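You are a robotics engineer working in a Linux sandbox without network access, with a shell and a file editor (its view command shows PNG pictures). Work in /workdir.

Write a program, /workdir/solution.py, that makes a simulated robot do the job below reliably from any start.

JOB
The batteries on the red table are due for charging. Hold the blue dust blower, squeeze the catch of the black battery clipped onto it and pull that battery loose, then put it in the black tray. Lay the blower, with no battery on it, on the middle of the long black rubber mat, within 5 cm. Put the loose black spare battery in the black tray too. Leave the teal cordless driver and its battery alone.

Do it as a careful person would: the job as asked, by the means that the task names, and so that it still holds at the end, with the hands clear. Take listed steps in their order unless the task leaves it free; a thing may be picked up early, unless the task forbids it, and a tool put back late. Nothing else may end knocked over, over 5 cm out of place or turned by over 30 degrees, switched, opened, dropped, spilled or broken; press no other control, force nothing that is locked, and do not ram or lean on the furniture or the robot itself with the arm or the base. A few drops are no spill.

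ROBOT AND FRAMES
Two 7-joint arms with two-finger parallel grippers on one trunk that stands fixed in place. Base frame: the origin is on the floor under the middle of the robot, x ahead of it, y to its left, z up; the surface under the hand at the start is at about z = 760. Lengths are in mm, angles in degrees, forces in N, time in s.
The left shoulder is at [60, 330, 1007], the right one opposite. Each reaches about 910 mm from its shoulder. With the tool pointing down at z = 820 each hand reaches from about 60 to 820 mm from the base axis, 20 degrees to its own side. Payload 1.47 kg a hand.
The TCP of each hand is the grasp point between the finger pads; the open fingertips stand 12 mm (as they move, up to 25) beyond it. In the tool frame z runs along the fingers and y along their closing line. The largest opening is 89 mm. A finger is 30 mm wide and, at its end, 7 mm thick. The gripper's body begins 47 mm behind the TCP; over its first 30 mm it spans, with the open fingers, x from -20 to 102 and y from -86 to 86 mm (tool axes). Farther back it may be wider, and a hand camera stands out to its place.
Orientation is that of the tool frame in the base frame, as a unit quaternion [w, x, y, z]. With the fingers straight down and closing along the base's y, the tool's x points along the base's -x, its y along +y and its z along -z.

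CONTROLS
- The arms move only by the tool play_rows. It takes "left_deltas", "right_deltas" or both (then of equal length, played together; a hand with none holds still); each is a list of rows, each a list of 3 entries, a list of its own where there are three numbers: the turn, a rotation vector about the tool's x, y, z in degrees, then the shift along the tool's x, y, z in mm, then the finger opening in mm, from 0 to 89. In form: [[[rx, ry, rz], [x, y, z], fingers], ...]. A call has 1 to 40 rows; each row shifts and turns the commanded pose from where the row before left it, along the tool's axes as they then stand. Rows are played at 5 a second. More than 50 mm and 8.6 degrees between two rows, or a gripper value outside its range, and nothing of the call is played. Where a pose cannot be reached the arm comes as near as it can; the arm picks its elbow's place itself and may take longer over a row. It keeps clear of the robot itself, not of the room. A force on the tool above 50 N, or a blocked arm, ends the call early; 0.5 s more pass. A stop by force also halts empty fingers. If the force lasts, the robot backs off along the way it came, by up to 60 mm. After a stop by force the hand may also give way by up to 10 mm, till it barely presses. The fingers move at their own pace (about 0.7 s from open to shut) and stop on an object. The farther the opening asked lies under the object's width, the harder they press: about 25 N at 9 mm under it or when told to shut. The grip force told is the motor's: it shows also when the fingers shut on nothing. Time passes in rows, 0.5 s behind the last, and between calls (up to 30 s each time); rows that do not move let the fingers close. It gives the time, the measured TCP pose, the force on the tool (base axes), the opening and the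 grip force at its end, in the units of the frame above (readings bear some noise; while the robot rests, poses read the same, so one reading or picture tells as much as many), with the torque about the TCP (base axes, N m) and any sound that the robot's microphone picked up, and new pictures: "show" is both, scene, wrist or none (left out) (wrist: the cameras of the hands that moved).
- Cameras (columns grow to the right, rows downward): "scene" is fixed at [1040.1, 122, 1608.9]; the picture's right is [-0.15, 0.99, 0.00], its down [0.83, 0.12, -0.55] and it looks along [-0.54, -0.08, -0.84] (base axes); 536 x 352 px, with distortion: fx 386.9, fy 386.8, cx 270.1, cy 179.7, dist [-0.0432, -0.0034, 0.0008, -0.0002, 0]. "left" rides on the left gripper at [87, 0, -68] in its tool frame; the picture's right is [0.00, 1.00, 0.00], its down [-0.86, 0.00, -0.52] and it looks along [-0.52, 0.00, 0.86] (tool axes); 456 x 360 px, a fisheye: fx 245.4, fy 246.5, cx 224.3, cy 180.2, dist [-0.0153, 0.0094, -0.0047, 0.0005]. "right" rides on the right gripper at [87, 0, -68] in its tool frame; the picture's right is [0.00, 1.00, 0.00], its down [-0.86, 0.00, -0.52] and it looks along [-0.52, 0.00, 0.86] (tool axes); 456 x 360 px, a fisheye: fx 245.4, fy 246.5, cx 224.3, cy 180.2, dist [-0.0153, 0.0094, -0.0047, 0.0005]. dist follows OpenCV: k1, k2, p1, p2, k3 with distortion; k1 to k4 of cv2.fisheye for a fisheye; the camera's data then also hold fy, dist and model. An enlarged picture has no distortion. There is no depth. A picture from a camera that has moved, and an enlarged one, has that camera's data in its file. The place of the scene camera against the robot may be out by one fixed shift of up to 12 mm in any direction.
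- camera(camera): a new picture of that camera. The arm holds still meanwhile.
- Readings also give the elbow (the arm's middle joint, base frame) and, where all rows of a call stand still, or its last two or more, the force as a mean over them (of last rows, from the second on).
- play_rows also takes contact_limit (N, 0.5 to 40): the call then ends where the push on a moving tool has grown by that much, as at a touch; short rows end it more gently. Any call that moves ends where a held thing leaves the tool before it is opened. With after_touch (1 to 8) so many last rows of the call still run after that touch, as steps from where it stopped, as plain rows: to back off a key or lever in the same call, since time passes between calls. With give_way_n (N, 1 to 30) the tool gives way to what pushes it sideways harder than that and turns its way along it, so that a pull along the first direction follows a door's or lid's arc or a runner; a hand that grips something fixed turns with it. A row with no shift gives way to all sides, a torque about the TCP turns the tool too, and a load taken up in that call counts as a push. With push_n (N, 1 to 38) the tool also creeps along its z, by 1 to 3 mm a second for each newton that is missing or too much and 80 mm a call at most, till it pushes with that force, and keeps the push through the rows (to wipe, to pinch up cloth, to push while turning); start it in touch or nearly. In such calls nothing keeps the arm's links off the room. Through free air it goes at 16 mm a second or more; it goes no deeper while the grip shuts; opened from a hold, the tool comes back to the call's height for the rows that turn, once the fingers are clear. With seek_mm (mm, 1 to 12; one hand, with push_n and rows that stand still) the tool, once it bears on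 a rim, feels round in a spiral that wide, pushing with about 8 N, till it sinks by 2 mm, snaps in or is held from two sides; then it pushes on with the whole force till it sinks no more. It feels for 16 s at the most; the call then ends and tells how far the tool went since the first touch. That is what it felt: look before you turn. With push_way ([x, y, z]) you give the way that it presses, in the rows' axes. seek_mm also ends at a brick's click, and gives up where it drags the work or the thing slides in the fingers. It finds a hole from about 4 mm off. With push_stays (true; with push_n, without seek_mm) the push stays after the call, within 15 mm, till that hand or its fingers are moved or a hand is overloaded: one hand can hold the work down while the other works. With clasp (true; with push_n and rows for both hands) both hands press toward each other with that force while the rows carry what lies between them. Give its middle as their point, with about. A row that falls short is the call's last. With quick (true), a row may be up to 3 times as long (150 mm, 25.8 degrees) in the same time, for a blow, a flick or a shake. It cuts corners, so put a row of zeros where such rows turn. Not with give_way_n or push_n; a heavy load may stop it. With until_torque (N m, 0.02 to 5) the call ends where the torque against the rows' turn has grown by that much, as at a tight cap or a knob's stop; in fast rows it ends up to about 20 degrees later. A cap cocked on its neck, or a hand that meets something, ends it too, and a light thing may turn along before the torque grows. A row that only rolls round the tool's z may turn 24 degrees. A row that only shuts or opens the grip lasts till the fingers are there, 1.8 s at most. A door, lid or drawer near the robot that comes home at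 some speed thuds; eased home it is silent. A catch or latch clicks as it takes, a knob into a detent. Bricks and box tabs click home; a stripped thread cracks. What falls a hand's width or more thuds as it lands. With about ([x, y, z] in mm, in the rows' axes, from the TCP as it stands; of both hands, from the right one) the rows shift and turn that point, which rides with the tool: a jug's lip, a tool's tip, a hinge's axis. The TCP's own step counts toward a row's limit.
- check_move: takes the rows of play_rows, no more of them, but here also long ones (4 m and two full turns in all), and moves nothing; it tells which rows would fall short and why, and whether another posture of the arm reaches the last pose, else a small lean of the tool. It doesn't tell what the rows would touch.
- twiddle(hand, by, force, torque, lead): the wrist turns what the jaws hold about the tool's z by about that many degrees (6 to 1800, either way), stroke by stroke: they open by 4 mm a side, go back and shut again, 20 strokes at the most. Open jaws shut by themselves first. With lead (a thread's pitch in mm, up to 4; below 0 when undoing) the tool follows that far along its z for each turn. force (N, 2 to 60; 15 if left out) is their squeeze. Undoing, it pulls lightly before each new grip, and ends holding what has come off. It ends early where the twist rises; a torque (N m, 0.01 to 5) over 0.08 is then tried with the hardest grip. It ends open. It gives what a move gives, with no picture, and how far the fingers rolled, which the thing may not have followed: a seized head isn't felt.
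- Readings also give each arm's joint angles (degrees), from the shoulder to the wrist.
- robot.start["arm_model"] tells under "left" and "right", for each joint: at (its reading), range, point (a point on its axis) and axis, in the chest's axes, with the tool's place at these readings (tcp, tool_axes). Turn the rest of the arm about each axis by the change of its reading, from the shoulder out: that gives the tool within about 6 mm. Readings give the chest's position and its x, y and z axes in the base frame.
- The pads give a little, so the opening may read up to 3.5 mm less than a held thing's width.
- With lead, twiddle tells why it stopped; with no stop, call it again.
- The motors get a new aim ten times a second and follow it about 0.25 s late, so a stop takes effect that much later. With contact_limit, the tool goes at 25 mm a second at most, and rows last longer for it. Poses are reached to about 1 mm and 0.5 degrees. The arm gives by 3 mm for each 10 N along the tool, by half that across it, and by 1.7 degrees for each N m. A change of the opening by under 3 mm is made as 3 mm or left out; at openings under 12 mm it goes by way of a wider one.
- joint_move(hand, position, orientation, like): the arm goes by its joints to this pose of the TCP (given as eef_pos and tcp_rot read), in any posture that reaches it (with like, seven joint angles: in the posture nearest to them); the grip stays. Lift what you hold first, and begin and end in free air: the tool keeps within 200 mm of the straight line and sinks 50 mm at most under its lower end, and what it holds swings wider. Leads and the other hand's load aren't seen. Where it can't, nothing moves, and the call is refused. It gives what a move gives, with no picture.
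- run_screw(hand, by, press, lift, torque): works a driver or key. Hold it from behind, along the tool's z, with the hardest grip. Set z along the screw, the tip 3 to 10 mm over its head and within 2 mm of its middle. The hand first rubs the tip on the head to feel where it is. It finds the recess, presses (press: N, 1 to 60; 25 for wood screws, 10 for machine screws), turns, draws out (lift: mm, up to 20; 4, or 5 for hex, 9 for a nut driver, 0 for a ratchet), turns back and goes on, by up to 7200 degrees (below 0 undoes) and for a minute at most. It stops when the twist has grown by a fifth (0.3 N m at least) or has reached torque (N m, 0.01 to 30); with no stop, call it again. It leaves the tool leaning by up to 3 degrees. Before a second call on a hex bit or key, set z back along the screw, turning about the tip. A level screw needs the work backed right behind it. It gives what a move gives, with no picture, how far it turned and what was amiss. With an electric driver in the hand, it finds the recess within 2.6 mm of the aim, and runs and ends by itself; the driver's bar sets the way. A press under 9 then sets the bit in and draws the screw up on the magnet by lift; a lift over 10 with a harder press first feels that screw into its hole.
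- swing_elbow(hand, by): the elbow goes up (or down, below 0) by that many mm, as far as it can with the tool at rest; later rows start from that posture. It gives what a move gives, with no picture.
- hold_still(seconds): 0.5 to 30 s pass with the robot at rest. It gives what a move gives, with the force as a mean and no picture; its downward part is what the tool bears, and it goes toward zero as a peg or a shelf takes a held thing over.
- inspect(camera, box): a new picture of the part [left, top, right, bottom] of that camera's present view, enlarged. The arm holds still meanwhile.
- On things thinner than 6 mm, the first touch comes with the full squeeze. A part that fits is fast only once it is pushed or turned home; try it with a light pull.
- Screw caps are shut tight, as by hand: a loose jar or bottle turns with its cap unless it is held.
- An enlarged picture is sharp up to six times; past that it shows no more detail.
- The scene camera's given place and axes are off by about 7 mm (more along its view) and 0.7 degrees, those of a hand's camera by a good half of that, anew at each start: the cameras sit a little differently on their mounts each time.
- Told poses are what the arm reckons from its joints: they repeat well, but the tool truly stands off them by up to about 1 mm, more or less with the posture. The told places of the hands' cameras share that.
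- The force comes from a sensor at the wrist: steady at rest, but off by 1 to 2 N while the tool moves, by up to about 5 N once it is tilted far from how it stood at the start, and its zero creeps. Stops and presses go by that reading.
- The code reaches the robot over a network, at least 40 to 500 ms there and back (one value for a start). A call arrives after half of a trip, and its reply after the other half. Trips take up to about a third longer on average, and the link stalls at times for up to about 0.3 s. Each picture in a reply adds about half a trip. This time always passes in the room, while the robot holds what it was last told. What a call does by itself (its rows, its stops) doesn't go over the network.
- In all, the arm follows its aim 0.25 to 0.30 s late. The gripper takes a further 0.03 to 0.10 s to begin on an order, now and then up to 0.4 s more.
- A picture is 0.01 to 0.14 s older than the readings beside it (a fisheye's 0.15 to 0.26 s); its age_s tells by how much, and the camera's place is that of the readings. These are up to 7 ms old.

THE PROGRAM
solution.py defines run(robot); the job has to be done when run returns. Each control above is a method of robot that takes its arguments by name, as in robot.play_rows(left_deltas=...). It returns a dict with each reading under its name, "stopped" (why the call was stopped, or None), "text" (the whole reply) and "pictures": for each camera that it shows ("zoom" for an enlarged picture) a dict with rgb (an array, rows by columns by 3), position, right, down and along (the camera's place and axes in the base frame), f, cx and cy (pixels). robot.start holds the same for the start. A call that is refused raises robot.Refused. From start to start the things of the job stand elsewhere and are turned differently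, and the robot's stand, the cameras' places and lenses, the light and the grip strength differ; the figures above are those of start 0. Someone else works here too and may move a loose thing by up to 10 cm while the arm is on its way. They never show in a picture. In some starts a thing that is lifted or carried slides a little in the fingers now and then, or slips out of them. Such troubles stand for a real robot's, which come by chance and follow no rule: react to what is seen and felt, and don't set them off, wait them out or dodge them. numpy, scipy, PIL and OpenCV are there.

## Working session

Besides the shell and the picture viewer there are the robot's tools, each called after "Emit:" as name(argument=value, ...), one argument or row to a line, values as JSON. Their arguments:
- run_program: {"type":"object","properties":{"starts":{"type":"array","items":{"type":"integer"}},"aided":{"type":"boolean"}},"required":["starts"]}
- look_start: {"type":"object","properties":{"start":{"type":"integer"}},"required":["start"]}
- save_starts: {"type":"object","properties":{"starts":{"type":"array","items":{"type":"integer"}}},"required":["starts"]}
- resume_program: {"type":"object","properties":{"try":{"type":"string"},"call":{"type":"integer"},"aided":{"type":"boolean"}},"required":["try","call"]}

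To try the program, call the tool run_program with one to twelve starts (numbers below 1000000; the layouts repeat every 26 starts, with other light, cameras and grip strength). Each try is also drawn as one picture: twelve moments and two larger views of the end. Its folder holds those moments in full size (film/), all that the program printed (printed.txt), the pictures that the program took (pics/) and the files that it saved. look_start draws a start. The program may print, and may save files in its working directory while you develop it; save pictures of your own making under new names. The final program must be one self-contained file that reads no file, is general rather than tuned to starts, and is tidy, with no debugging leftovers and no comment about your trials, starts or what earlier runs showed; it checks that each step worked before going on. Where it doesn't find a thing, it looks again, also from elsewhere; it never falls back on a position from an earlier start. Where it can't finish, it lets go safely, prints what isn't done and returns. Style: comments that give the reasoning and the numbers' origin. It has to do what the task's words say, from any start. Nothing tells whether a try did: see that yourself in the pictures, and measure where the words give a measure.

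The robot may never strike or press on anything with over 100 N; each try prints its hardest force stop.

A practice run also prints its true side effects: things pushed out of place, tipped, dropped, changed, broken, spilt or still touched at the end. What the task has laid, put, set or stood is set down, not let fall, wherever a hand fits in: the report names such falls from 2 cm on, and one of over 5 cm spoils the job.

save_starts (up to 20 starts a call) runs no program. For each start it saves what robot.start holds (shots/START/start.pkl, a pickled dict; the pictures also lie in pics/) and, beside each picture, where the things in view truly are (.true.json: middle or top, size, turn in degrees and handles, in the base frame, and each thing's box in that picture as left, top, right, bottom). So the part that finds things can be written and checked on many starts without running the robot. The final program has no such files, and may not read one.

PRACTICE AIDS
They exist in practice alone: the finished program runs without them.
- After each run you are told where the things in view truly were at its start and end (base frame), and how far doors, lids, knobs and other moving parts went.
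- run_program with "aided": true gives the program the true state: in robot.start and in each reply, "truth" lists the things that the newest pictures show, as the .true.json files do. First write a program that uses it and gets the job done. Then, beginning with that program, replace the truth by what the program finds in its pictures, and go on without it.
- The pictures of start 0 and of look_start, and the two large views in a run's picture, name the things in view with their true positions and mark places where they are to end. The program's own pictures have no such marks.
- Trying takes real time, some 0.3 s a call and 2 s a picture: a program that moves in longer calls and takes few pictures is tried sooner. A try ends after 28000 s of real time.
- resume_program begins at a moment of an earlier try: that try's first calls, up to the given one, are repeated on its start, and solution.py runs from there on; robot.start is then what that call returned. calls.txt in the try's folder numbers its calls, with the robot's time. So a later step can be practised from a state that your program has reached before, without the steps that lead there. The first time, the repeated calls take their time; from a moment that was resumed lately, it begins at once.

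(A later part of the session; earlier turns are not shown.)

Emit:
run_program(
  starts=[2,3,5,6,7,8,9,10,12,13],
  aided=true,
)

```text
start 2: the program ran to its end; ended at 124 s after 89 calls; force stops 0; side effects: none; picture: runs/016_start2/film.png
truly, at the start (base frame, mm): dust blower middle [700.0, 214.0, 836.0], turned -98.0 degrees; blower battery pack middle [750.0, 171.0, 926.0], turned -98.0 degrees; ticket tray top [470.0, -170.0, 763.0], turned -90.0 degrees; rubber bench mat middle [585.0, 165.0, 761.0], turned -86.0 degrees; spare battery pack middle [568.0, -13.0, 777.0], turned 1.0 degrees; ticket tray middle [470.0, -170.0, 777.0], turned -90.0 degrees
truly, at the end (base frame, mm): dust blower middle [568.0, 184.0, 836.0], turned -104.0 degrees; blower battery pack middle [413.0, -171.0, 780.0], turned -83.0 degrees; ticket tray top [470.0, -170.0, 763.0], turned -90.0 degrees; rubber bench mat middle [585.0, 165.0, 761.0], turned -86.0 degrees; spare battery pack middle [525.0, -170.0, 780.0], turned 61.0 degrees; spare battery pack release catch middle [493.0, -152.0, 781.0], turned to -0.0 degrees (shut 0.0, open 14.0); blower battery pack release catch middle [450.0, -167.0, 781.0], turned to -0.0 degrees (shut 0.0, open 14.0); dust blower trigger middle [622.0, 219.0, 836.0], slid to -0.0 (shut 0.0, open 5.0); ticket tray middle [470.0, -170.0, 777.0], turned -90.0 degrees
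truly, parts that move: spare battery pack release catch turns from 0 (shut) to 14 (open) degrees: -0 at the start, -0 to -0 on the way, -0 at the end; blower battery pack release catch turns from 0 (shut) to 14 (open) degrees: -0 at the start, -0 to 13.3 on the way, -0 at the end; dust blower trigger slides from 0 (shut) to 5 (open) mm: -0 at the start, -0 to -0 on the way, -0 at the end

    truth spare battery pack [568.0, -14.0, 837.0] 1.0 0
lift right t=107.5 [567.8 -13.5 852.1] err [-0.2 -0.5  0.1] 0.3deg F=[0.1, -0.1, -2.5] T=[0.01, 0.02, -0.01] gap=52.0 gf=28.0
   catch -0.0 spare catch -0.0
    truth spare battery pack [524.0, -170.0, 914.0] 61.0 0
over tray right t=110.2 [ 523.9 -169.9  929. ] err [-0.6  0.  -1. ] 0.7deg F=[0.2, -0.3, -2.0] T=[0.04, 0.03, -0.01] gap=52.0 gf=27.8
    truth spare battery pack [525.0, -170.0, 825.0] 62.0 0
near right t=111.8 [ 524.2 -170.1  840.2] err [-0.3 -0.2  0.1] 0.7deg F=[0.6, -0.4, -2.2] T=[0.06, 0.08, -0.01] gap=52.0 gf=27.5
    truth spare battery pack [525.0, -170.0, 795.0] 61.0 0
near right t=113.8 [ 524.1 -169.4  809.4] err [-0.4  0.5 -0.7] 0.2deg F=[0.3, -0.1, -1.8] T=[0.01, 0.04, 0.0] gap=52.0 gf=27.6
  STOP: stopped in row 11 (right hand): the force on the tool changed by as much as was asked; the commanded pose now 
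    truth spare battery pack [525.0, -170.0, 780.0] 61.0 0
touch right t=116.7 [ 524.6 -169.3  795. ] err [0.1 0.6 5.9] 0.2deg F=[0.0, -0.1, -1.8] T=[0.0, 0.0, 0.0] gap=52.0 gf=27.7
grip right t=117.7 [ 524.8 -169.2  795.2]  F=[0.1, 0.0, 0.2] T=[0.0, 0.01, 0.0] gap=72.4 gf=0.2
up right t=119.1 [ 523.8 -169.6  854.8] err [-1.  -0.4 -0.4] 0.1deg F=[0.2, 0.2, -0.2] T=[-0.03, 0.02, -0.01] gap=72.4 gf=0.0
up right t=120.5 [ 524.6 -170.5  994.2] err [-0.2 -1.3 -1. ] 0.1deg F=[-0.1, 0.1, -0.3] T=[-0.01, -0.01, -0.01] gap=88.8 gf=0.0
ik [ 31.  11.   1.  73.  -0.  96. -58.] 0.0
jump right t=123.6 [ 500.2  -59.6 1150.2] err [0.2 0.4 0.2] 0.3deg F=[0.1, 0.1, -0.3] T=[-0.01, 0.0, 0.0] gap=88.8 gf=0.0

start 3: the program ran to its end; ended at 144 s after 99 calls; force stops 0; side effects: none; picture: runs/016_start3/film.png
truly, at the start (base frame, mm): dust blower middle [650.0, 164.0, 836.0], turned -98.0 degrees; blower battery pack middle [700.0, 121.0, 926.0], turned -98.0 degrees; ticket tray top [420.0, -220.0, 763.0], turned -90.0 degrees; rubber bench mat middle [535.0, 115.0, 761.0], turned -86.0 degrees; spare battery pack middle [648.0, -60.0, 777.0], turned -66.0 degrees; ticket tray middle [420.0, -220.0, 777.0], turned -90.0 degrees; axial fan middle [460.0, -420.0, 771.0], turned -75.0 degrees; spare battery pack release catch middle [682.0, -45.0, 778.0], turned to -0.0 degrees (shut 0.0, open 14.0)
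truly, at the end (base frame, mm): dust blower middle [519.0, 134.0, 836.0], turned -103.0 degrees; blower battery pack middle [363.0, -221.0, 780.0], turned -83.0 degrees; ticket tray top [420.0, -220.0, 763.0], turned -90.0 degrees; rubber bench mat middle [536.0, 115.0, 761.0], turned -86.0 degrees; spare battery pack middle [476.0, -219.0, 780.0], turned -8.0 degrees; spare battery pack release catch middle [481.0, -183.0, 781.0], turned to -0.0 degrees (shut 0.0, open 14.0); dust blower trigger middle [572.0, 170.0, 836.0], slid to -0.0 (shut 0.0, open 5.0); blower battery pack release catch middle [399.0, -217.0, 781.0], turned to -0.0 degrees (shut 0.0, open 14.0); ticket tray middle [420.0, -220.0, 777.0], turned -90.0 degrees; projection lens middle [770.0, -5.0, 802.0], turned -90.0 degrees
truly, parts that move: spare battery pack release catch turns from 0 (shut) to 14 (open) degrees: -0 at the start, -0 to -0 on the way, -0 at the end; blower battery pack release catch turns from 0 (shut) to 14 (open) degrees: -0 at the start, -0 to 14 on the way, -0 at the end; dust blower trigger slides from 0 (shut) to 5 (open) mm: -0 at the start, -0 to -0 on the way, -0 at the end
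ruth spare battery pack [569.0, -77.0, 837.0] -68.0 0
lift right t=124.5 [569.1 -77.8 851.9] err [ 0.1  0.2 -0.1] 0.2deg F=[-0.1, -0.2, -2.2] T=[0.03, -0.01, 0.0] gap=52.1 gf=27.8
   catch -0.0 spare catch -0.0
    truth spare battery pack [476.0, -219.0, 916.0] -8.0 0
over tray right t=128.2 [ 476.3 -219.7  929.9] err [ 0.6  0.6 -0.1] 0.4deg F=[0.0, -0.2, -2.1] T=[0.02, 0.0, 0.0] gap=52.1 gf=28.0
    truth spare battery pack [475.0, -220.0, 825.0] -8.0 0
near right t=130.2 [ 475.3 -220.8  839.6] err [-0.4 -0.5 -0.3] 0.2deg F=[0.3, -0.3, -1.9] T=[0.04, 0.05, 0.0] gap=52.1 gf=28.2
    truth spare battery pack [476.0, -220.0, 796.0] -8.0 0
near right t=132.6 [ 476.  -220.7  810.5] err [ 0.3 -0.4  0.6] 0.4deg F=[-0.1, -0.1, -2.0] T=[0.03, -0.02, 0.01] gap=52.1 gf=27.9
  STOP: stopped in row 11 (right hand): the force on the tool changed by as much as was asked; the commanded pose now 
    truth spare battery pack [476.0, -219.0, 780.0] -8.0 0
touch right t=135.6 [ 476.  -220.2  794.6] err [0.3 0.1 5.7] 0.3deg F=[0.3, -0.2, -1.8] T=[0.03, 0.04, -0.01] gap=52.1 gf=27.3
grip right t=136.8 [ 476.3 -220.1  794.4]  F=[0.4, -0.4, -0.1] T=[0.05, 0.07, 0.0] gap=72.3 gf=0.1
up right t=138.4 [ 475.5 -220.5  854.1] err [-0.8 -0.4 -0.3] 0.2deg F=[0.3, -0.2, -0.3] T=[0.03, 0.04, -0.01] gap=72.3 gf=0.1
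up right t=140.0 [ 476.6 -220.4  994.6] err [ 0.3 -0.3  0.2] 0.1deg F=[0.6, 0.0, 0.2] T=[-0.01, 0.09, -0.01] gap=88.4 gf=0.1
ik [ 31.  11.   1.  73.  -0.  96. -58.] 0.0
jump right t=143.1 [ 500.3  -59.9 1150.3] err [0.3 0.1 0.3] 0.2deg F=[0.0, -0.5, 0.0] T=[0.08, 0.01, -0.01] gap=88.4 gf=0.1

start 5: the program ran to its end; ended at 130 s after 90 calls; force stops 0; side effects: none; picture: runs/016_start5/film.png
truly, at the start (base frame, mm): dust blower middle [700.0, 264.0, 836.0], turned -98.0 degrees; blower battery pack middle [750.0, 221.0, 926.0], turned -98.0 degrees; ticket tray top [470.0, -120.0, 763.0], turned -90.0 degrees; rubber bench mat middle [585.0, 215.0, 761.0], turned -86.0 degrees; spare battery pack middle [459.0, 30.0, 777.0], turned 171.0 degrees; spare battery pack release catch middle [453.0, -6.0, 778.0], turned to -0.0 degrees (shut 0.0, open 14.0); ticket tray middle [470.0, -120.0, 777.0], turned -90.0 degrees; axial fan middle [510.0, -320.0, 771.0], turned -75.0 degrees
truly, at the end (base frame, mm): dust blower middle [569.0, 235.0, 836.0], turned -104.0 degrees; blower battery pack middle [413.0, -121.0, 780.0], turned -84.0 degrees; ticket tray top [470.0, -120.0, 763.0], turned -90.0 degrees; rubber bench mat middle [586.0, 215.0, 761.0], turned -86.0 degrees; spare battery pack middle [525.0, -120.0, 780.0], turned 180.0 degrees; dust blower trigger middle [622.0, 270.0, 836.0], slid to -0.0 (shut 0.0, open 5.0); blower battery pack release catch middle [449.0, -117.0, 781.0], turned to -0.0 degrees (shut 0.0, open 14.0); ticket tray middle [470.0, -120.0, 777.0], turned -90.0 degrees
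truly, parts that move: spare battery pack release catch turns from 0 (shut) to 14 (open) degrees: -0 at the start, -0 to -0 on the way, -0 at the end; blower battery pack release catch turns from 0 (shut) to 14 (open) degrees: -0 at the start, -0 to 13.6 on the way, -0 at the end; dust blower trigger slides from 0 (shut) to 5 (open) mm: -0 at the start, -0 to -0 on the way, -0 at the end
pare battery pack [459.0, 29.0, 838.0] 171.0 0
lift right t=114.0 [458.9  29.2 852.8] err [-0.1 -0.8  0.8] 0.0deg F=[0.2, 0.4, -2.1] T=[-0.07, 0.03, 0.01] gap=52.1 gf=28.0
   catch -0.0 spare catch -0.0
    truth spare battery pack [525.0, -120.0, 915.0] 180.0 0
over tray right t=116.7 [ 525.4 -119.9  929.4] err [ 0.5 -0.1 -0.6] 0.3deg F=[0.3, 0.3, -2.1] T=[-0.06, 0.03, 0.0] gap=52.1 gf=27.9
    truth spare battery pack [524.0, -120.0, 825.0] 180.0 0
near right t=118.5 [ 524.7 -119.6  839.7] err [-0.2  0.2 -0.1] 0.2deg F=[0.6, 0.1, -1.8] T=[-0.01, 0.06, 0.0] gap=52.1 gf=27.8
    truth spare battery pack [524.0, -121.0, 795.0] -180.0 0
near right t=120.8 [ 524.8 -120.   810.2] err [-0.1 -0.2  0.4] 0.5deg F=[0.1, 0.3, -1.7] T=[-0.04, 0.0, 0.01] gap=52.1 gf=27.4
  STOP: stopped in row 11 (right hand): the force on the tool changed by as much as was asked; the commanded pose now 
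    truth spare battery pack [525.0, -120.0, 780.0] 180.0 0
touch right t=123.6 [ 525.2 -119.9  794.7] err [ 0.3 -0.1  5.9] 0.3deg F=[-0.4, 0.2, -1.8] T=[-0.04, -0.07, 0.0] gap=52.1 gf=27.9
grip right t=124.8 [ 525.2 -119.9  794.4]  F=[0.0, 0.3, -0.1] T=[-0.05, -0.01, 0.01] gap=72.6 gf=0.1
up right t=126.3 [ 525.1 -119.3  855. ] err [-0.1  0.6  0.6] 0.0deg F=[0.2, 0.2, -0.1] T=[-0.04, 0.02, 0.0] gap=72.6 gf=0.1
up right t=128.0 [ 525.5 -120.2  994.6] err [ 0.3 -0.3  0.2] 0.0deg F=[0.1, 0.1, 0.0] T=[-0.03, 0.01, 0.0] gap=88.9 gf=0.0
ik [ 31.  11.   1.  73.  -0.  96. -58.] 0.0
jump right t=129.9 [ 500.   -59.8 1149.9] err [ 0.   0.2 -0.1] 0.3deg F=[-0.1, 0.1, 0.0] T=[-0.02, -0.02, 0.01] gap=88.9 gf=0.0

start 6: the program ran to its end; ended at 139 s after 91 calls; force stops 0; side effects: none; picture: runs/016_start6/film.png
truly, at the start (base frame, mm): dust blower middle [700.0, 264.0, 836.0], turned -98.0 degrees; blower battery pack middle [750.0, 221.0, 926.0], turned -98.0 degrees; ticket tray top [470.0, -120.0, 763.0], turned -90.0 degrees; rubber bench mat middle [585.0, 215.0, 761.0], turned -86.0 degrees; spare battery pack middle [536.0, 41.0, 777.0], turned 174.0 degrees; ticket tray middle [470.0, -120.0, 777.0], turned -90.0 degrees; spare battery pack release catch middle [532.0, 4.0, 778.0], turned to -0.0 degrees (shut 0.0, open 14.0); axial fan middle [510.0, -320.0, 771.0], turned -75.0 degrees
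truly, at the end (base frame, mm): dust blower middle [568.0, 234.0, 836.0], turned -104.0 degrees; blower battery pack middle [413.0, -121.0, 780.0], turned -84.0 degrees; ticket tray top [470.0, -120.0, 763.0], turned -90.0 degrees; rubber bench mat middle [585.0, 215.0, 761.0], turned -86.0 degrees; spare battery pack middle [525.0, -120.0, 780.0], turned 114.0 degrees; dust blower trigger middle [622.0, 269.0, 836.0], slid to -0.0 (shut 0.0, open 5.0); blower battery pack release catch middle [449.0, -117.0, 781.0], turned to -0.0 degrees (shut 0.0, open 14.0); ticket tray middle [470.0, -120.0, 777.0], turned -90.0 degrees
truly, parts that move: spare battery pack release catch turns from 0 (shut) to 14 (open) degrees: -0 at the start, -0 to -0 on the way, -0 at the end; blower battery pack release catch turns from 0 (shut) to 14 (open) degrees: -0 at the start, -0 to 13.3 on the way, -0 at the end; dust blower trigger slides from 0 (shut) to 5 (open) mm: -0 at the start, -0 to -0 on the way, -0 at the end
pare battery pack [536.0, 40.0, 838.0] 174.0 0
lift right t=118.8 [536.1  40.6 851.9] err [ 0.1 -0.4 -0.1] 0.2deg F=[0.2, -0.4, -2.0] T=[0.06, 0.03, 0.0] gap=52.1 gf=27.9
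   catch -0.0 spare catch -0.0
    truth spare battery pack [524.0, -119.0, 915.0] 114.0 0
over tray right t=121.7 [ 524.2 -119.1  929.5] err [-1.4  0.7 -0.5] 0.5deg F=[0.6, -0.3, -2.1] T=[0.05, 0.08, 0.01] gap=52.1 gf=27.5
    truth spare battery pack [526.0, -121.0, 825.0] 114.0 0
near right t=123.7 [ 526.7 -120.5  839.2] err [ 1.1 -0.7  0.3] 0.4deg F=[0.1, -0.4, -1.5] T=[0.06, 0.02, 0.01] gap=52.1 gf=27.7
    truth spare battery pack [524.0, -120.0, 794.0] 114.0 0
near right t=126.0 [ 524.3 -120.   808.6] err [-1.3 -0.2 -0.3] 0.3deg F=[-0.1, -0.5, -2.0] T=[0.08, -0.02, 0.01] gap=52.1 gf=27.8
  STOP: stopped in row 10 (right hand): the force on the tool changed by as much as was asked; the commanded pose now 
    truth spare battery pack [525.0, -120.0, 780.0] 114.0 0
touch right t=128.7 [ 525.5 -119.5  794.2] err [-0.1  0.3  6.3] 0.2deg F=[0.2, -0.5, -1.9] T=[0.07, 0.03, 0.01] gap=52.1 gf=28.3
grip right t=129.9 [ 525.8 -119.2  794.5]  F=[0.1, -0.4, 0.0] T=[0.06, 0.01, 0.01] gap=72.3 gf=0.1
up right t=131.5 [ 525.4 -119.1  853.9] err [-0.4  0.1 -0.6] 0.0deg F=[0.2, -0.4, 0.0] T=[0.06, 0.02, 0.01] gap=72.3 gf=0.1
up right t=133.0 [ 526.3 -119.3  994.4] err [ 0.5 -0.1 -0.1] 0.0deg F=[0.0, -0.3, -0.4] T=[0.06, 0.01, 0.01] gap=88.8 gf=0.0
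ik [ 31.  11.   1.  73.  -0.  96. -58.] 0.0
jump right t=139.0 [ 500.1  -59.9 1149.8] err [ 0.1  0.1 -0.2] 0.3deg F=[0.2, -0.5, 0.3] T=[0.07, 0.02, 0.01] gap=88.8 gf=0.1

start 7: the program ran to its end; ended at 120 s after 91 calls; force stops 0; side effects: none; picture: runs/016_start7/film.png
truly, at the start (base frame, mm): dust blower middle [750.0, 214.0, 836.0], turned -98.0 degrees; blower battery pack middle [800.0, 171.0, 926.0], turned -98.0 degrees; ticket tray top [520.0, -170.0, 763.0], turned -90.0 degrees; rubber bench mat middle [635.0, 165.0, 761.0], turned -86.0 degrees; spare battery pack middle [727.0, 15.0, 777.0], turned 56.0 degrees; ticket tray middle [520.0, -170.0, 777.0], turned -90.0 degrees; spare battery pack release catch middle [697.0, 36.0, 778.0], turned to -0.0 degrees (shut 0.0, open 14.0)
truly, at the end (base frame, mm): dust blower middle [618.0, 184.0, 836.0], turned -104.0 degrees; blower battery pack middle [464.0, -172.0, 780.0], turned -84.0 degrees; ticket tray top [520.0, -170.0, 763.0], turned -90.0 degrees; rubber bench mat middle [635.0, 165.0, 761.0], turned -86.0 degrees; spare battery pack middle [575.0, -169.0, 780.0], turned 90.0 degrees; blower battery pack release catch middle [501.0, -168.0, 781.0], turned to -0.0 degrees (shut 0.0, open 14.0); spare battery pack release catch middle [538.0, -168.0, 781.0], turned to -0.0 degrees (shut 0.0, open 14.0); ticket tray middle [520.0, -170.0, 777.0], turned -90.0 degrees; dust blower trigger middle [671.0, 219.0, 836.0], slid to -0.0 (shut 0.0, open 5.0)
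truly, parts that move: spare battery pack release catch turns from 0 (shut) to 14 (open) degrees: -0 at the start, -0 to 2.2 on the way, -0 at the end; blower battery pack release catch turns from 0 (shut) to 14 (open) degrees: -0 at the start, -0 to 13.1 on the way, -0 at the end; dust blower trigger slides from 0 (shut) to 5 (open) mm: -0 at the start, -0 to -0 on the way, -0 at the end
deg F=[0.4, 0.2, -2.2] T=[-0.01, 0.04, 0.01] gap=73.2 gf=28.0
   catch -0.0 spare catch 1.5
    truth spare battery pack [574.0, -171.0, 913.0] 89.0 0
over tray right t=107.2 [ 571.5 -170.6  928.7] err [-0.3 -1.1 -1.3] 0.2deg F=[0.3, 0.1, -1.9] T=[-0.03, 0.04, 0.03] gap=73.2 gf=27.8
    truth spare battery pack [575.0, -169.0, 825.0] 89.0 2
near right t=108.7 [ 572.2 -168.4  840.8] err [ 0.4  1.1 -0.1] 0.4deg F=[0.3, 0.3, -1.8] T=[-0.05, 0.03, 0.01] gap=73.2 gf=27.4
    truth spare battery pack [575.0, -169.0, 824.0] 90.0 4
    truth spare battery pack [575.0, -170.0, 793.0] 90.0 4
near right t=110.6 [ 571.8 -170.4  810.2] err [ 0.  -0.9 -0.7] 0.5deg F=[0.4, 0.1, -1.9] T=[-0.03, 0.06, 0.04] gap=72.8 gf=27.1
  STOP: stopped in row 8 (right hand): the force on the tool changed by as much as was asked; the commanded pose now l
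    truth spare battery pack [575.0, -169.0, 783.0] 90.0 5
touch right t=112.9 [ 572.2 -169.6  800. ] err [ 0.4 -0.1 10.1] 0.1deg F=[0.4, 0.1, -1.8] T=[-0.04, 0.05, 0.04] gap=72.8 gf=27.3
    truth spare battery pack [575.0, -169.0, 780.0] 90.0 0
grip right t=113.9 [ 572.3 -169.5  800.1]  F=[0.4, 0.2, 0.0] T=[-0.04, 0.05, 0.04] gap=88.8 gf=0.1
up right t=115.3 [ 571.5 -170.5  859.6] err [-0.8 -1.  -0.5] 0.1deg F=[0.2, 0.1, 0.0] T=[-0.02, 0.02, 0.01] gap=88.8 gf=0.0
up right t=116.8 [ 571.5 -168.4 1000.5] err [-0.8  1.1  0.4] 0.4deg F=[0.1, 0.1, 0.0] T=[-0.02, 0.01, 0.01] gap=88.8 gf=0.1
ik [ 31.  11.   1.  73.  -0.  96. -58.] 0.0
jump right t=119.7 [ 499.6  -60.7 1150.3] err [-0.4 -0.7  0.3] 0.2deg F=[0.1, 0.0, 0.0] T=[0.0, 0.01, -0.01] gap=88.8 gf=0.0

start 8: the program ran to its end; ended at 120 s after 91 calls; force stops 0; side effects: none; picture: runs/016_start8/film.png
truly, at the start (base frame, mm): dust blower middle [700.0, 164.0, 836.0], turned -98.0 degrees; blower battery pack middle [750.0, 121.0, 926.0], turned -98.0 degrees; ticket tray top [470.0, -220.0, 763.0], turned -90.0 degrees; rubber bench mat middle [585.0, 115.0, 761.0], turned -86.0 degrees; spare battery pack middle [475.0, -36.0, 777.0], turned -60.0 degrees; ticket tray middle [470.0, -220.0, 777.0], turned -90.0 degrees; spare battery pack release catch middle [507.0, -18.0, 778.0], turned to -0.0 degrees (shut 0.0, open 14.0)
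truly, at the end (base frame, mm): dust blower middle [567.0, 135.0, 836.0], turned -104.0 degrees; blower battery pack middle [412.0, -221.0, 780.0], turned -84.0 degrees; ticket tray top [470.0, -220.0, 763.0], turned -90.0 degrees; rubber bench mat middle [585.0, 115.0, 761.0], turned -86.0 degrees; spare battery pack middle [526.0, -220.0, 780.0], turned 0.0 degrees; spare battery pack release catch middle [526.0, -183.0, 781.0], turned to -0.0 degrees (shut 0.0, open 14.0); blower battery pack release catch middle [449.0, -217.0, 781.0], turned to -0.0 degrees (shut 0.0, open 14.0); dust blower trigger middle [621.0, 170.0, 836.0], slid to -0.0 (shut 0.0, open 5.0); ticket tray middle [470.0, -220.0, 777.0], turned -90.0 degrees
truly, parts that move: spare battery pack release catch turns from 0 (shut) to 14 (open) degrees: -0 at the start, -0 to -0 on the way, -0 at the end; blower battery pack release catch turns from 0 (shut) to 14 (open) degrees: -0 at the start, -0 to 14 on the way, -0 at the end; dust blower trigger slides from 0 (shut) to 5 (open) mm: -0 at the start, -0 to -0 on the way, -0 at the end
1, -1.8] T=[-0.02, -0.07, -0.02] gap=52.1 gf=27.8
   catch -0.0 spare catch -0.0
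    truth spare battery pack [524.0, -220.0, 913.0] 0.0 0
over tray right t=107.1 [ 524.2 -220.2  928. ] err [-0.4 -0.2 -2. ] 0.3deg F=[-0.8, -0.3, -2.2] T=[0.04, -0.12, -0.04] gap=52.1 gf=27.9
    truth spare battery pack [525.0, -221.0, 913.0] 0.0 1
    truth spare battery pack [525.0, -220.0, 824.0] 0.0 1
near right t=108.6 [ 525.  -219.8  839.1] err [0.4 0.2 0. ] 0.2deg F=[-1.0, 0.3, -2.3] T=[-0.02, -0.15, -0.04] gap=52.1 gf=27.6
    truth spare battery pack [525.0, -221.0, 795.0] 0.0 1
near right t=110.5 [ 524.8 -220.3  809. ] err [ 0.2 -0.3 -0.1] 0.2deg F=[-0.7, 0.0, -1.8] T=[0.0, -0.1, -0.02] gap=52.1 gf=27.9
  STOP: stopped in row 10 (right hand): the force on the tool changed by as much as was asked; the commanded pose now 
    truth spare battery pack [525.0, -220.0, 781.0] 0.0 1
touch right t=113.2 [ 524.8 -220.1  795.1] err [ 0.2 -0.1  7. ] 0.3deg F=[-0.8, 0.0, -2.2] T=[0.01, -0.11, -0.02] gap=52.1 gf=27.8
    truth spare battery pack [526.0, -220.0, 780.0] 0.0 0
grip right t=114.2 [ 524.8 -220.2  795.2]  F=[-0.7, 0.0, -0.3] T=[0.01, -0.11, -0.03] gap=72.6 gf=0.1
up right t=115.6 [ 525.7 -220.5  855.3] err [ 0.9 -0.3  0.1] 0.1deg F=[-0.9, 0.2, -0.2] T=[-0.02, -0.14, -0.04] gap=72.6 gf=0.1
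up right t=117.0 [ 525.6 -220.3  995. ] err [ 0.8 -0.1 -0.2] 0.3deg F=[-0.7, 0.0, -0.2] T=[0.03, -0.09, -0.02] gap=88.9 gf=0.2
ik [ 31.  11.   1.  73.  -0.  96. -58.] 0.0
jump right t=119.5 [ 500.4  -60.1 1150.2] err [ 0.4 -0.1  0.2] 0.2deg F=[-0.3, 0.1, 0.2] T=[-0.01, -0.03, 0.0] gap=88.9 gf=0.0

start 9: the program ran to its end; ended at 129 s after 91 calls; force stops 0; side effects: none; picture: runs/016_start9/film.png
truly, at the start (base frame, mm): dust blower middle [650.0, 214.0, 836.0], turned -98.0 degrees; blower battery pack middle [700.0, 171.0, 926.0], turned -98.0 degrees; ticket tray top [420.0, -170.0, 763.0], turned -90.0 degrees; rubber bench mat middle [535.0, 165.0, 761.0], turned -86.0 degrees; spare battery pack middle [540.0, -15.0, 777.0], turned 119.0 degrees; ticket tray middle [420.0, -170.0, 777.0], turned -90.0 degrees; spare battery pack release catch middle [508.0, -33.0, 778.0], turned to -0.0 degrees (shut 0.0, open 14.0); blower battery pack release catch middle [737.0, 166.0, 927.0], turned to -0.0 degrees (shut 0.0, open 14.0)
truly, at the end (base frame, mm): dust blower middle [517.0, 183.0, 836.0], turned -104.0 degrees; blower battery pack middle [362.0, -171.0, 780.0], turned -83.0 degrees; ticket tray top [420.0, -170.0, 763.0], turned -90.0 degrees; rubber bench mat middle [536.0, 164.0, 761.0], turned -86.0 degrees; spare battery pack middle [476.0, -170.0, 780.0], turned 179.0 degrees; dust blower trigger middle [570.0, 218.0, 836.0], slid to -0.0 (shut 0.0, open 5.0); blower battery pack release catch middle [398.0, -166.0, 781.0], turned to -0.0 degrees (shut 0.0, open 14.0); spare battery pack release catch middle [475.0, -207.0, 781.0], turned to -0.0 degrees (shut 0.0, open 14.0); ticket tray middle [420.0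, -170.0, 777.0], turned -90.0 degrees; lamp blower middle [723.0, -154.0, 777.0], turned -50.0 degrees
truly, parts that move: spare battery pack release catch turns from 0 (shut) to 14 (open) degrees: -0 at the start, -0 to -0 on the way, -0 at the end; blower battery pack release catch turns from 0 (shut) to 14 (open) degrees: -0 at the start, -0 to 13.6 on the way, -0 at the end; dust blower trigger slides from 0 (shut) to 5 (open) mm: -0 at the start, -0 to -0 on the way, -0 at the end
 0. ] 0.3deg F=[0.1, -0.1, -1.4] T=[0.02, 0.01, 0.0] gap=52.0 gf=28.3
   catch -0.0 spare catch -0.0
    truth spare battery pack [475.0, -171.0, 916.0] 179.0 0
over tray right t=115.1 [ 475.1 -171.7  930. ] err [-0.  -0.3  0. ] 0.1deg F=[0.9, -0.3, -0.9] T=[0.04, 0.08, 0.0] gap=52.0 gf=28.2
    truth spare battery pack [475.0, -170.0, 916.0] 179.0 1
    truth spare battery pack [475.0, -170.0, 825.0] 179.0 0
near right t=116.9 [ 475.4 -170.9  839.1] err [0.3 0.5 0.1] 0.2deg F=[0.7, 0.3, -1.4] T=[-0.01, 0.1, 0.0] gap=52.0 gf=28.0
    truth spare battery pack [475.0, -170.0, 795.0] 179.0 0
near right t=119.1 [ 475.2 -171.4  808.8] err [ 0.1 -0.  -0.2] 0.3deg F=[0.1, -0.1, -1.2] T=[0.02, 0.01, 0.0] gap=52.0 gf=27.4
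  STOP: stopped in row 10 (right hand): the force on the tool changed by as much as was asked; the commanded pose now 
    truth spare battery pack [475.0, -170.0, 780.0] 179.0 1
touch right t=121.8 [ 475.2 -171.5  794.3] err [ 0.1 -0.1  6.3] 0.3deg F=[0.0, 0.1, -1.4] T=[-0.01, 0.0, 0.0] gap=52.0 gf=27.9
    truth spare battery pack [476.0, -170.0, 780.0] 179.0 0
grip right t=122.9 [ 475.5 -171.4  794.5]  F=[0.2, 0.0, 0.5] T=[-0.01, 0.02, -0.01] gap=72.4 gf=0.0
up right t=124.5 [ 474.9 -171.2  854.1] err [-0.6  0.2 -0.4] 0.0deg F=[0.3, -0.3, 0.3] T=[0.05, 0.03, 0.0] gap=72.4 gf=0.0
up right t=126.1 [ 475.6 -171.4  994.7] err [0.1 0.  0.2] 0.0deg F=[0.2, 0.0, 0.8] T=[0.01, 0.03, 0.0] gap=88.8 gf=0.0
ik [ 31.  11.   1.  73.  -0.  96. -58.] 0.0
jump right t=128.2 [ 500.5  -59.7 1149.9] err [ 0.5  0.3 -0.1] 0.2deg F=[0.1, -0.1, 0.2] T=[0.02, 0.0, 0.0] gap=88.8 gf=0.2

start 10: the program ran to its end; ended at 145 s after 90 calls; force stops 0; side effects: none; picture: runs/016_start10/film.png
truly, at the start (base frame, mm): dust blower middle [700.0, 214.0, 836.0], turned -98.0 degrees; blower battery pack middle [750.0, 171.0, 926.0], turned -98.0 degrees; ticket tray top [470.0, -170.0, 763.0], turned -90.0 degrees; rubber bench mat middle [585.0, 165.0, 761.0], turned -86.0 degrees; spare battery pack middle [712.0, 3.0, 777.0], turned 138.0 degrees; ticket tray middle [470.0, -170.0, 777.0], turned -90.0 degrees; spare battery pack release catch middle [688.0, -25.0, 778.0], turned to -0.0 degrees (shut 0.0, open 14.0)
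truly, at the end (base frame, mm): dust blower middle [569.0, 184.0, 836.0], turned -104.0 degrees; blower battery pack middle [412.0, -170.0, 780.0], turned -83.0 degrees; ticket tray top [470.0, -170.0, 763.0], turned -90.0 degrees; rubber bench mat middle [586.0, 165.0, 761.0], turned -86.0 degrees; spare battery pack middle [526.0, -170.0, 780.0], turned -180.0 degrees; blower battery pack release catch middle [448.0, -166.0, 781.0], turned to -0.0 degrees (shut 0.0, open 14.0); dust blower trigger middle [622.0, 219.0, 836.0], slid to -0.0 (shut 0.0, open 5.0); ticket tray middle [470.0, -170.0, 777.0], turned -90.0 degrees
truly, parts that move: spare battery pack release catch turns from 0 (shut) to 14 (open) degrees: -0 at the start, -0 to -0 on the way, -0 at the end; blower battery pack release catch turns from 0 (shut) to 14 (open) degrees: -0 at the start, -0 to 13.4 on the way, -0 at the end; dust blower trigger slides from 0 (shut) to 5 (open) mm: -0 at the start, -0 to -0 on the way, -0 at the end
852.1] err [-0.5  0.4  0.1] 0.2deg F=[-0.2, -0.2, -2.0] T=[0.02, -0.05, 0.0] gap=52.0 gf=27.8
   catch -0.0 spare catch -0.0
    truth spare battery pack [526.0, -172.0, 913.0] 180.0 0
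over tray right t=127.9 [ 525.7 -172.6  929.3] err [ 0.7 -1.8 -0.7] 0.1deg F=[-0.2, -0.4, -2.0] T=[0.06, -0.03, -0.01] gap=52.0 gf=27.3
    truth spare battery pack [526.0, -169.0, 826.0] -180.0 0
near right t=130.0 [ 525.6 -169.2  841.7] err [ 0.6  1.6 -0.4] 0.1deg F=[-0.5, -0.4, -1.4] T=[0.04, -0.08, -0.02] gap=52.0 gf=27.6
    truth spare battery pack [524.0, -171.0, 795.0] 180.0 0
    truth ballast board [810.0, -420.0, 772.0] -20.0 0
near right t=132.5 [ 524.3 -171.4  811.4] err [-0.7 -0.6 -0.7] 0.1deg F=[-0.3, -0.6, -1.9] T=[0.09, -0.05, -0.02] gap=52.0 gf=27.4
  STOP: stopped in row 11 (right hand): the force on the tool changed by as much as was asked; the commanded pose now 
    truth spare battery pack [526.0, -170.0, 780.0] -180.0 0
touch right t=135.7 [ 525.8 -170.4  796.1] err [0.8 0.4 5. ] 0.1deg F=[-0.1, -0.4, -2.0] T=[0.07, -0.02, -0.02] gap=52.0 gf=27.2
grip right t=136.9 [ 525.4 -170.7  796.1]  F=[-0.1, -0.2, -0.2] T=[0.05, -0.02, 0.0] gap=72.4 gf=0.1
up right t=138.5 [ 525.1 -170.2  855.7] err [-0.3  0.5 -0.4] 0.0deg F=[-0.2, -0.5, -0.4] T=[0.08, -0.04, -0.02] gap=72.4 gf=0.1
up right t=141.0 [ 526.  -169.5  995.3] err [ 0.6  1.2 -0.8] 0.3deg F=[-0.4, -0.6, -0.1] T=[0.09, -0.07, -0.03] gap=88.8 gf=0.0
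ik [ 31.  11.   1.  73.  -0.  96. -58.] 0.0
jump right t=144.3 [ 500.4  -60.2 1149.7] err [ 0.4 -0.2 -0.3] 0.3deg F=[-0.3, -0.4, -0.1] T=[0.06, -0.05, -0.01] gap=88.8 gf=0.1

start 12: the program crashed; ended at 101 s after 70 calls; force stops 0; side effects: none; picture: runs/016_start12/film.png
truly, at the start (base frame, mm): dust blower middle [700.0, 214.0, 836.0], turned -98.0 degrees; blower battery pack middle [750.0, 171.0, 926.0], turned -98.0 degrees; ticket tray top [470.0, -170.0, 763.0], turned -90.0 degrees; rubber bench mat middle [585.0, 165.0, 761.0], turned -86.0 degrees; spare battery pack middle [729.0, 18.0, 777.0], turned 179.0 degrees; ticket tray middle [470.0, -170.0, 777.0], turned -90.0 degrees; axial fan middle [510.0, -370.0, 771.0], turned -75.0 degrees
truly, at the end (base frame, mm): dust blower middle [567.0, 182.0, 836.0], turned -104.0 degrees; blower battery pack middle [412.0, -170.0, 780.0], turned -83.0 degrees; ticket tray top [470.0, -170.0, 763.0], turned -90.0 degrees; rubber bench mat middle [586.0, 165.0, 761.0], turned -86.0 degrees; spare battery pack middle [729.0, 18.0, 777.0], turned 179.0 degrees; blower battery pack release catch middle [448.0, -166.0, 781.0], turned to -0.0 degrees (shut 0.0, open 14.0); dust blower trigger middle [621.0, 217.0, 836.0], slid to -0.0 (shut 0.0, open 5.0); ticket tray middle [470.0, -170.0, 777.0], turned -90.0 degrees; spare battery pack release catch middle [728.0, -19.0, 778.0], turned to -0.0 degrees (shut 0.0, open 14.0)
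truly, parts that move: blower battery pack release catch turns from 0 (shut) to 14 (open) degrees: -0 at the start, -0 to 13.5 on the way, -0 at the end; spare battery pack release catch turns from 0 (shut) to 14 (open) degrees: -0 at the start, -0 to -0 on the way, -0 at the end; dust blower trigger slides from 0 (shut) to 5 (open) mm: -0 at the start, -0 to -0 on the way, -0 at the end
 880.4] err [ 2.1  0.6 -1.2] 0.0deg F=[0.8, 0.0, 0.4] T=[-0.01, 0.06, 0.01] gap=88.8 gf=0.1
up left t=95.1 [ 464.5  126.4 1102.1] err [-0.4  0.8  0.5] 0.2deg F=[0.4, 0.2, 0.3] T=[-0.01, 0.03, -0.02] gap=88.8 gf=0.1
ik [13.  9. -4. 76.  1. 95. 99.] 0.0
jump left t=98.2 [ 560.2  249.8 1150.2] err [ 0.2 -0.2  0.2] 0.3deg F=[-0.3, 0.4, 0.1] T=[-0.06, -0.04, -0.01] gap=88.8 gf=0.0
 left t=100.1 [ 450.   381.  1149.2] err [ 0.   1.  -0.8] 0.5deg F=[0.0, 0.3, 0.4] T=[-0.03, 0.0, 0.01] gap=88.8 gf=0.1
lean (30, 180, np.float64(11.213031264090013)) 43.320727459478505
ik [ 16.  66.  27.  11.   2.  91. -64.] 22.5





































































































































































































































































































































































































































































































































































































































































































































































































































































































































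Traceback (most recent call last):
  File "solution.py", line 245, in run
    try: job(b)
         ~~~^^^
  File "solution.py", line 234, in job
    b.jump('right',P+Z*240-R[:,2]*20,R,[q]); b.look('right','s260')
    ~~~~~~^^^^^^^^^^^^^^^^^^^^^^^^^^^^^^^^^
  File "solution.py", line 138, in jump
    s.take(s.r.joint_move(hand=h,position=[float(x) for x in p],orientation=quat(R),like=best[1].tolist())); s.log(h,'jump',p,R)
           ~~~~~~~~~~~~~~^^^^^^^^^^^^^^^^^^^^^^^^^^^^^^^^^^^^^^^^^^^^^^^^^^^^^^^^^^^^^^^^^^^^^^^^^^^^^^^^^
Refused: it found no way there; nothing moved

start 13: the program crashed; ended at 92 s after 71 calls; force stops 0; side effects: none; picture: runs/016_start13/film.png
truly, at the start (base frame, mm): dust blower middle [750.0, 264.0, 836.0], turned -98.0 degrees; blower battery pack middle [800.0, 221.0, 926.0], turned -98.0 degrees; ticket tray top [520.0, -120.0, 763.0], turned -90.0 degrees; rubber bench mat middle [635.0, 215.0, 761.0], turned -86.0 degrees; spare battery pack middle [786.0, 29.0, 777.0], turned 79.0 degrees; ticket tray middle [520.0, -120.0, 777.0], turned -90.0 degrees
truly, at the end (base frame, mm): dust blower middle [618.0, 233.0, 836.0], turned -103.0 degrees; blower battery pack middle [464.0, -121.0, 780.0], turned -83.0 degrees; ticket tray top [520.0, -120.0, 763.0], turned -90.0 degrees; rubber bench mat middle [635.0, 215.0, 761.0], turned -86.0 degrees; spare battery pack middle [786.0, 29.0, 777.0], turned 79.0 degrees; blower battery pack release catch middle [500.0, -117.0, 781.0], turned to -0.0 degrees (shut 0.0, open 14.0); ticket tray middle [520.0, -120.0, 777.0], turned -90.0 degrees; dust blower trigger middle [671.0, 269.0, 836.0], slid to -0.0 (shut 0.0, open 5.0)
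truly, parts that move: blower battery pack release catch turns from 0 (shut) to 14 (open) degrees: -0 at the start, -0 to 13.4 on the way, -0 at the end; dust blower trigger slides from 0 (shut) to 5 (open) mm: -0 at the start, -0 to -0 on the way, -0 at the end; spare battery pack release catch turns from 0 (shut) to 14 (open) degrees: -0 at the start, -0 to -0 on the way, -0 at the end
6.2 880.9] err [-0.6  0.7 -1.7] 0.2deg F=[0.5, -0.3, -0.4] T=[0.01, -0.06, 0.05] gap=88.8 gf=0.1
up left t=85.7 [ 518.8  175.  1102.2] err [ 0.7 -0.5 -0.4] 0.2deg F=[0.2, -0.1, 0.0] T=[-0.01, 0.0, 0.02] gap=88.8 gf=0.0
ik [13.  9. -4. 76.  1. 95. 99.] 0.0
jump left t=89.1 [ 560.3  250.  1150.3] err [0.3 0.  0.3] 0.2deg F=[0.1, -0.1, -0.1] T=[0.02, 0.01, 0.01] gap=88.8 gf=0.0
 left t=91.0 [ 449.3  379.6 1150.3] err [-0.7 -0.4  0.3] 0.1deg F=[-0.1, 0.0, -0.2] T=[0.0, -0.02, 0.01] gap=88.8 gf=0.1
lean (30, 180, np.float64(27.391931235232114)) 47.646104266068384
ik [ 35.  64. -22.  17.   2.  76.  40.] 27.2





































































































































































































































































































































































































































































































































































































































































































































































































































































































































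Traceback (most recent call last):
  File "solution.py", line 245, in run
    try: job(b)
         ~~~^^^
  File "solution.py", line 234, in job
    b.jump('right',P+Z*240-R[:,2]*20,R,[q]); b.look('right','s260')
    ~~~~~~^^^^^^^^^^^^^^^^^^^^^^^^^^^^^^^^^
  File "solution.py", line 138, in jump
    s.take(s.r.joint_move(hand=h,position=[float(x) for x in p],orientation=quat(R),like=best[1].tolist())); s.log(h,'jump',p,R)
           ~~~~~~~~~~~~~~^^^^^^^^^^^^^^^^^^^^^^^^^^^^^^^^^^^^^^^^^^^^^^^^^^^^^^^^^^^^^^^^^^^^^^^^^^^^^^^^^
Refused: it found no way there; nothing moved
```

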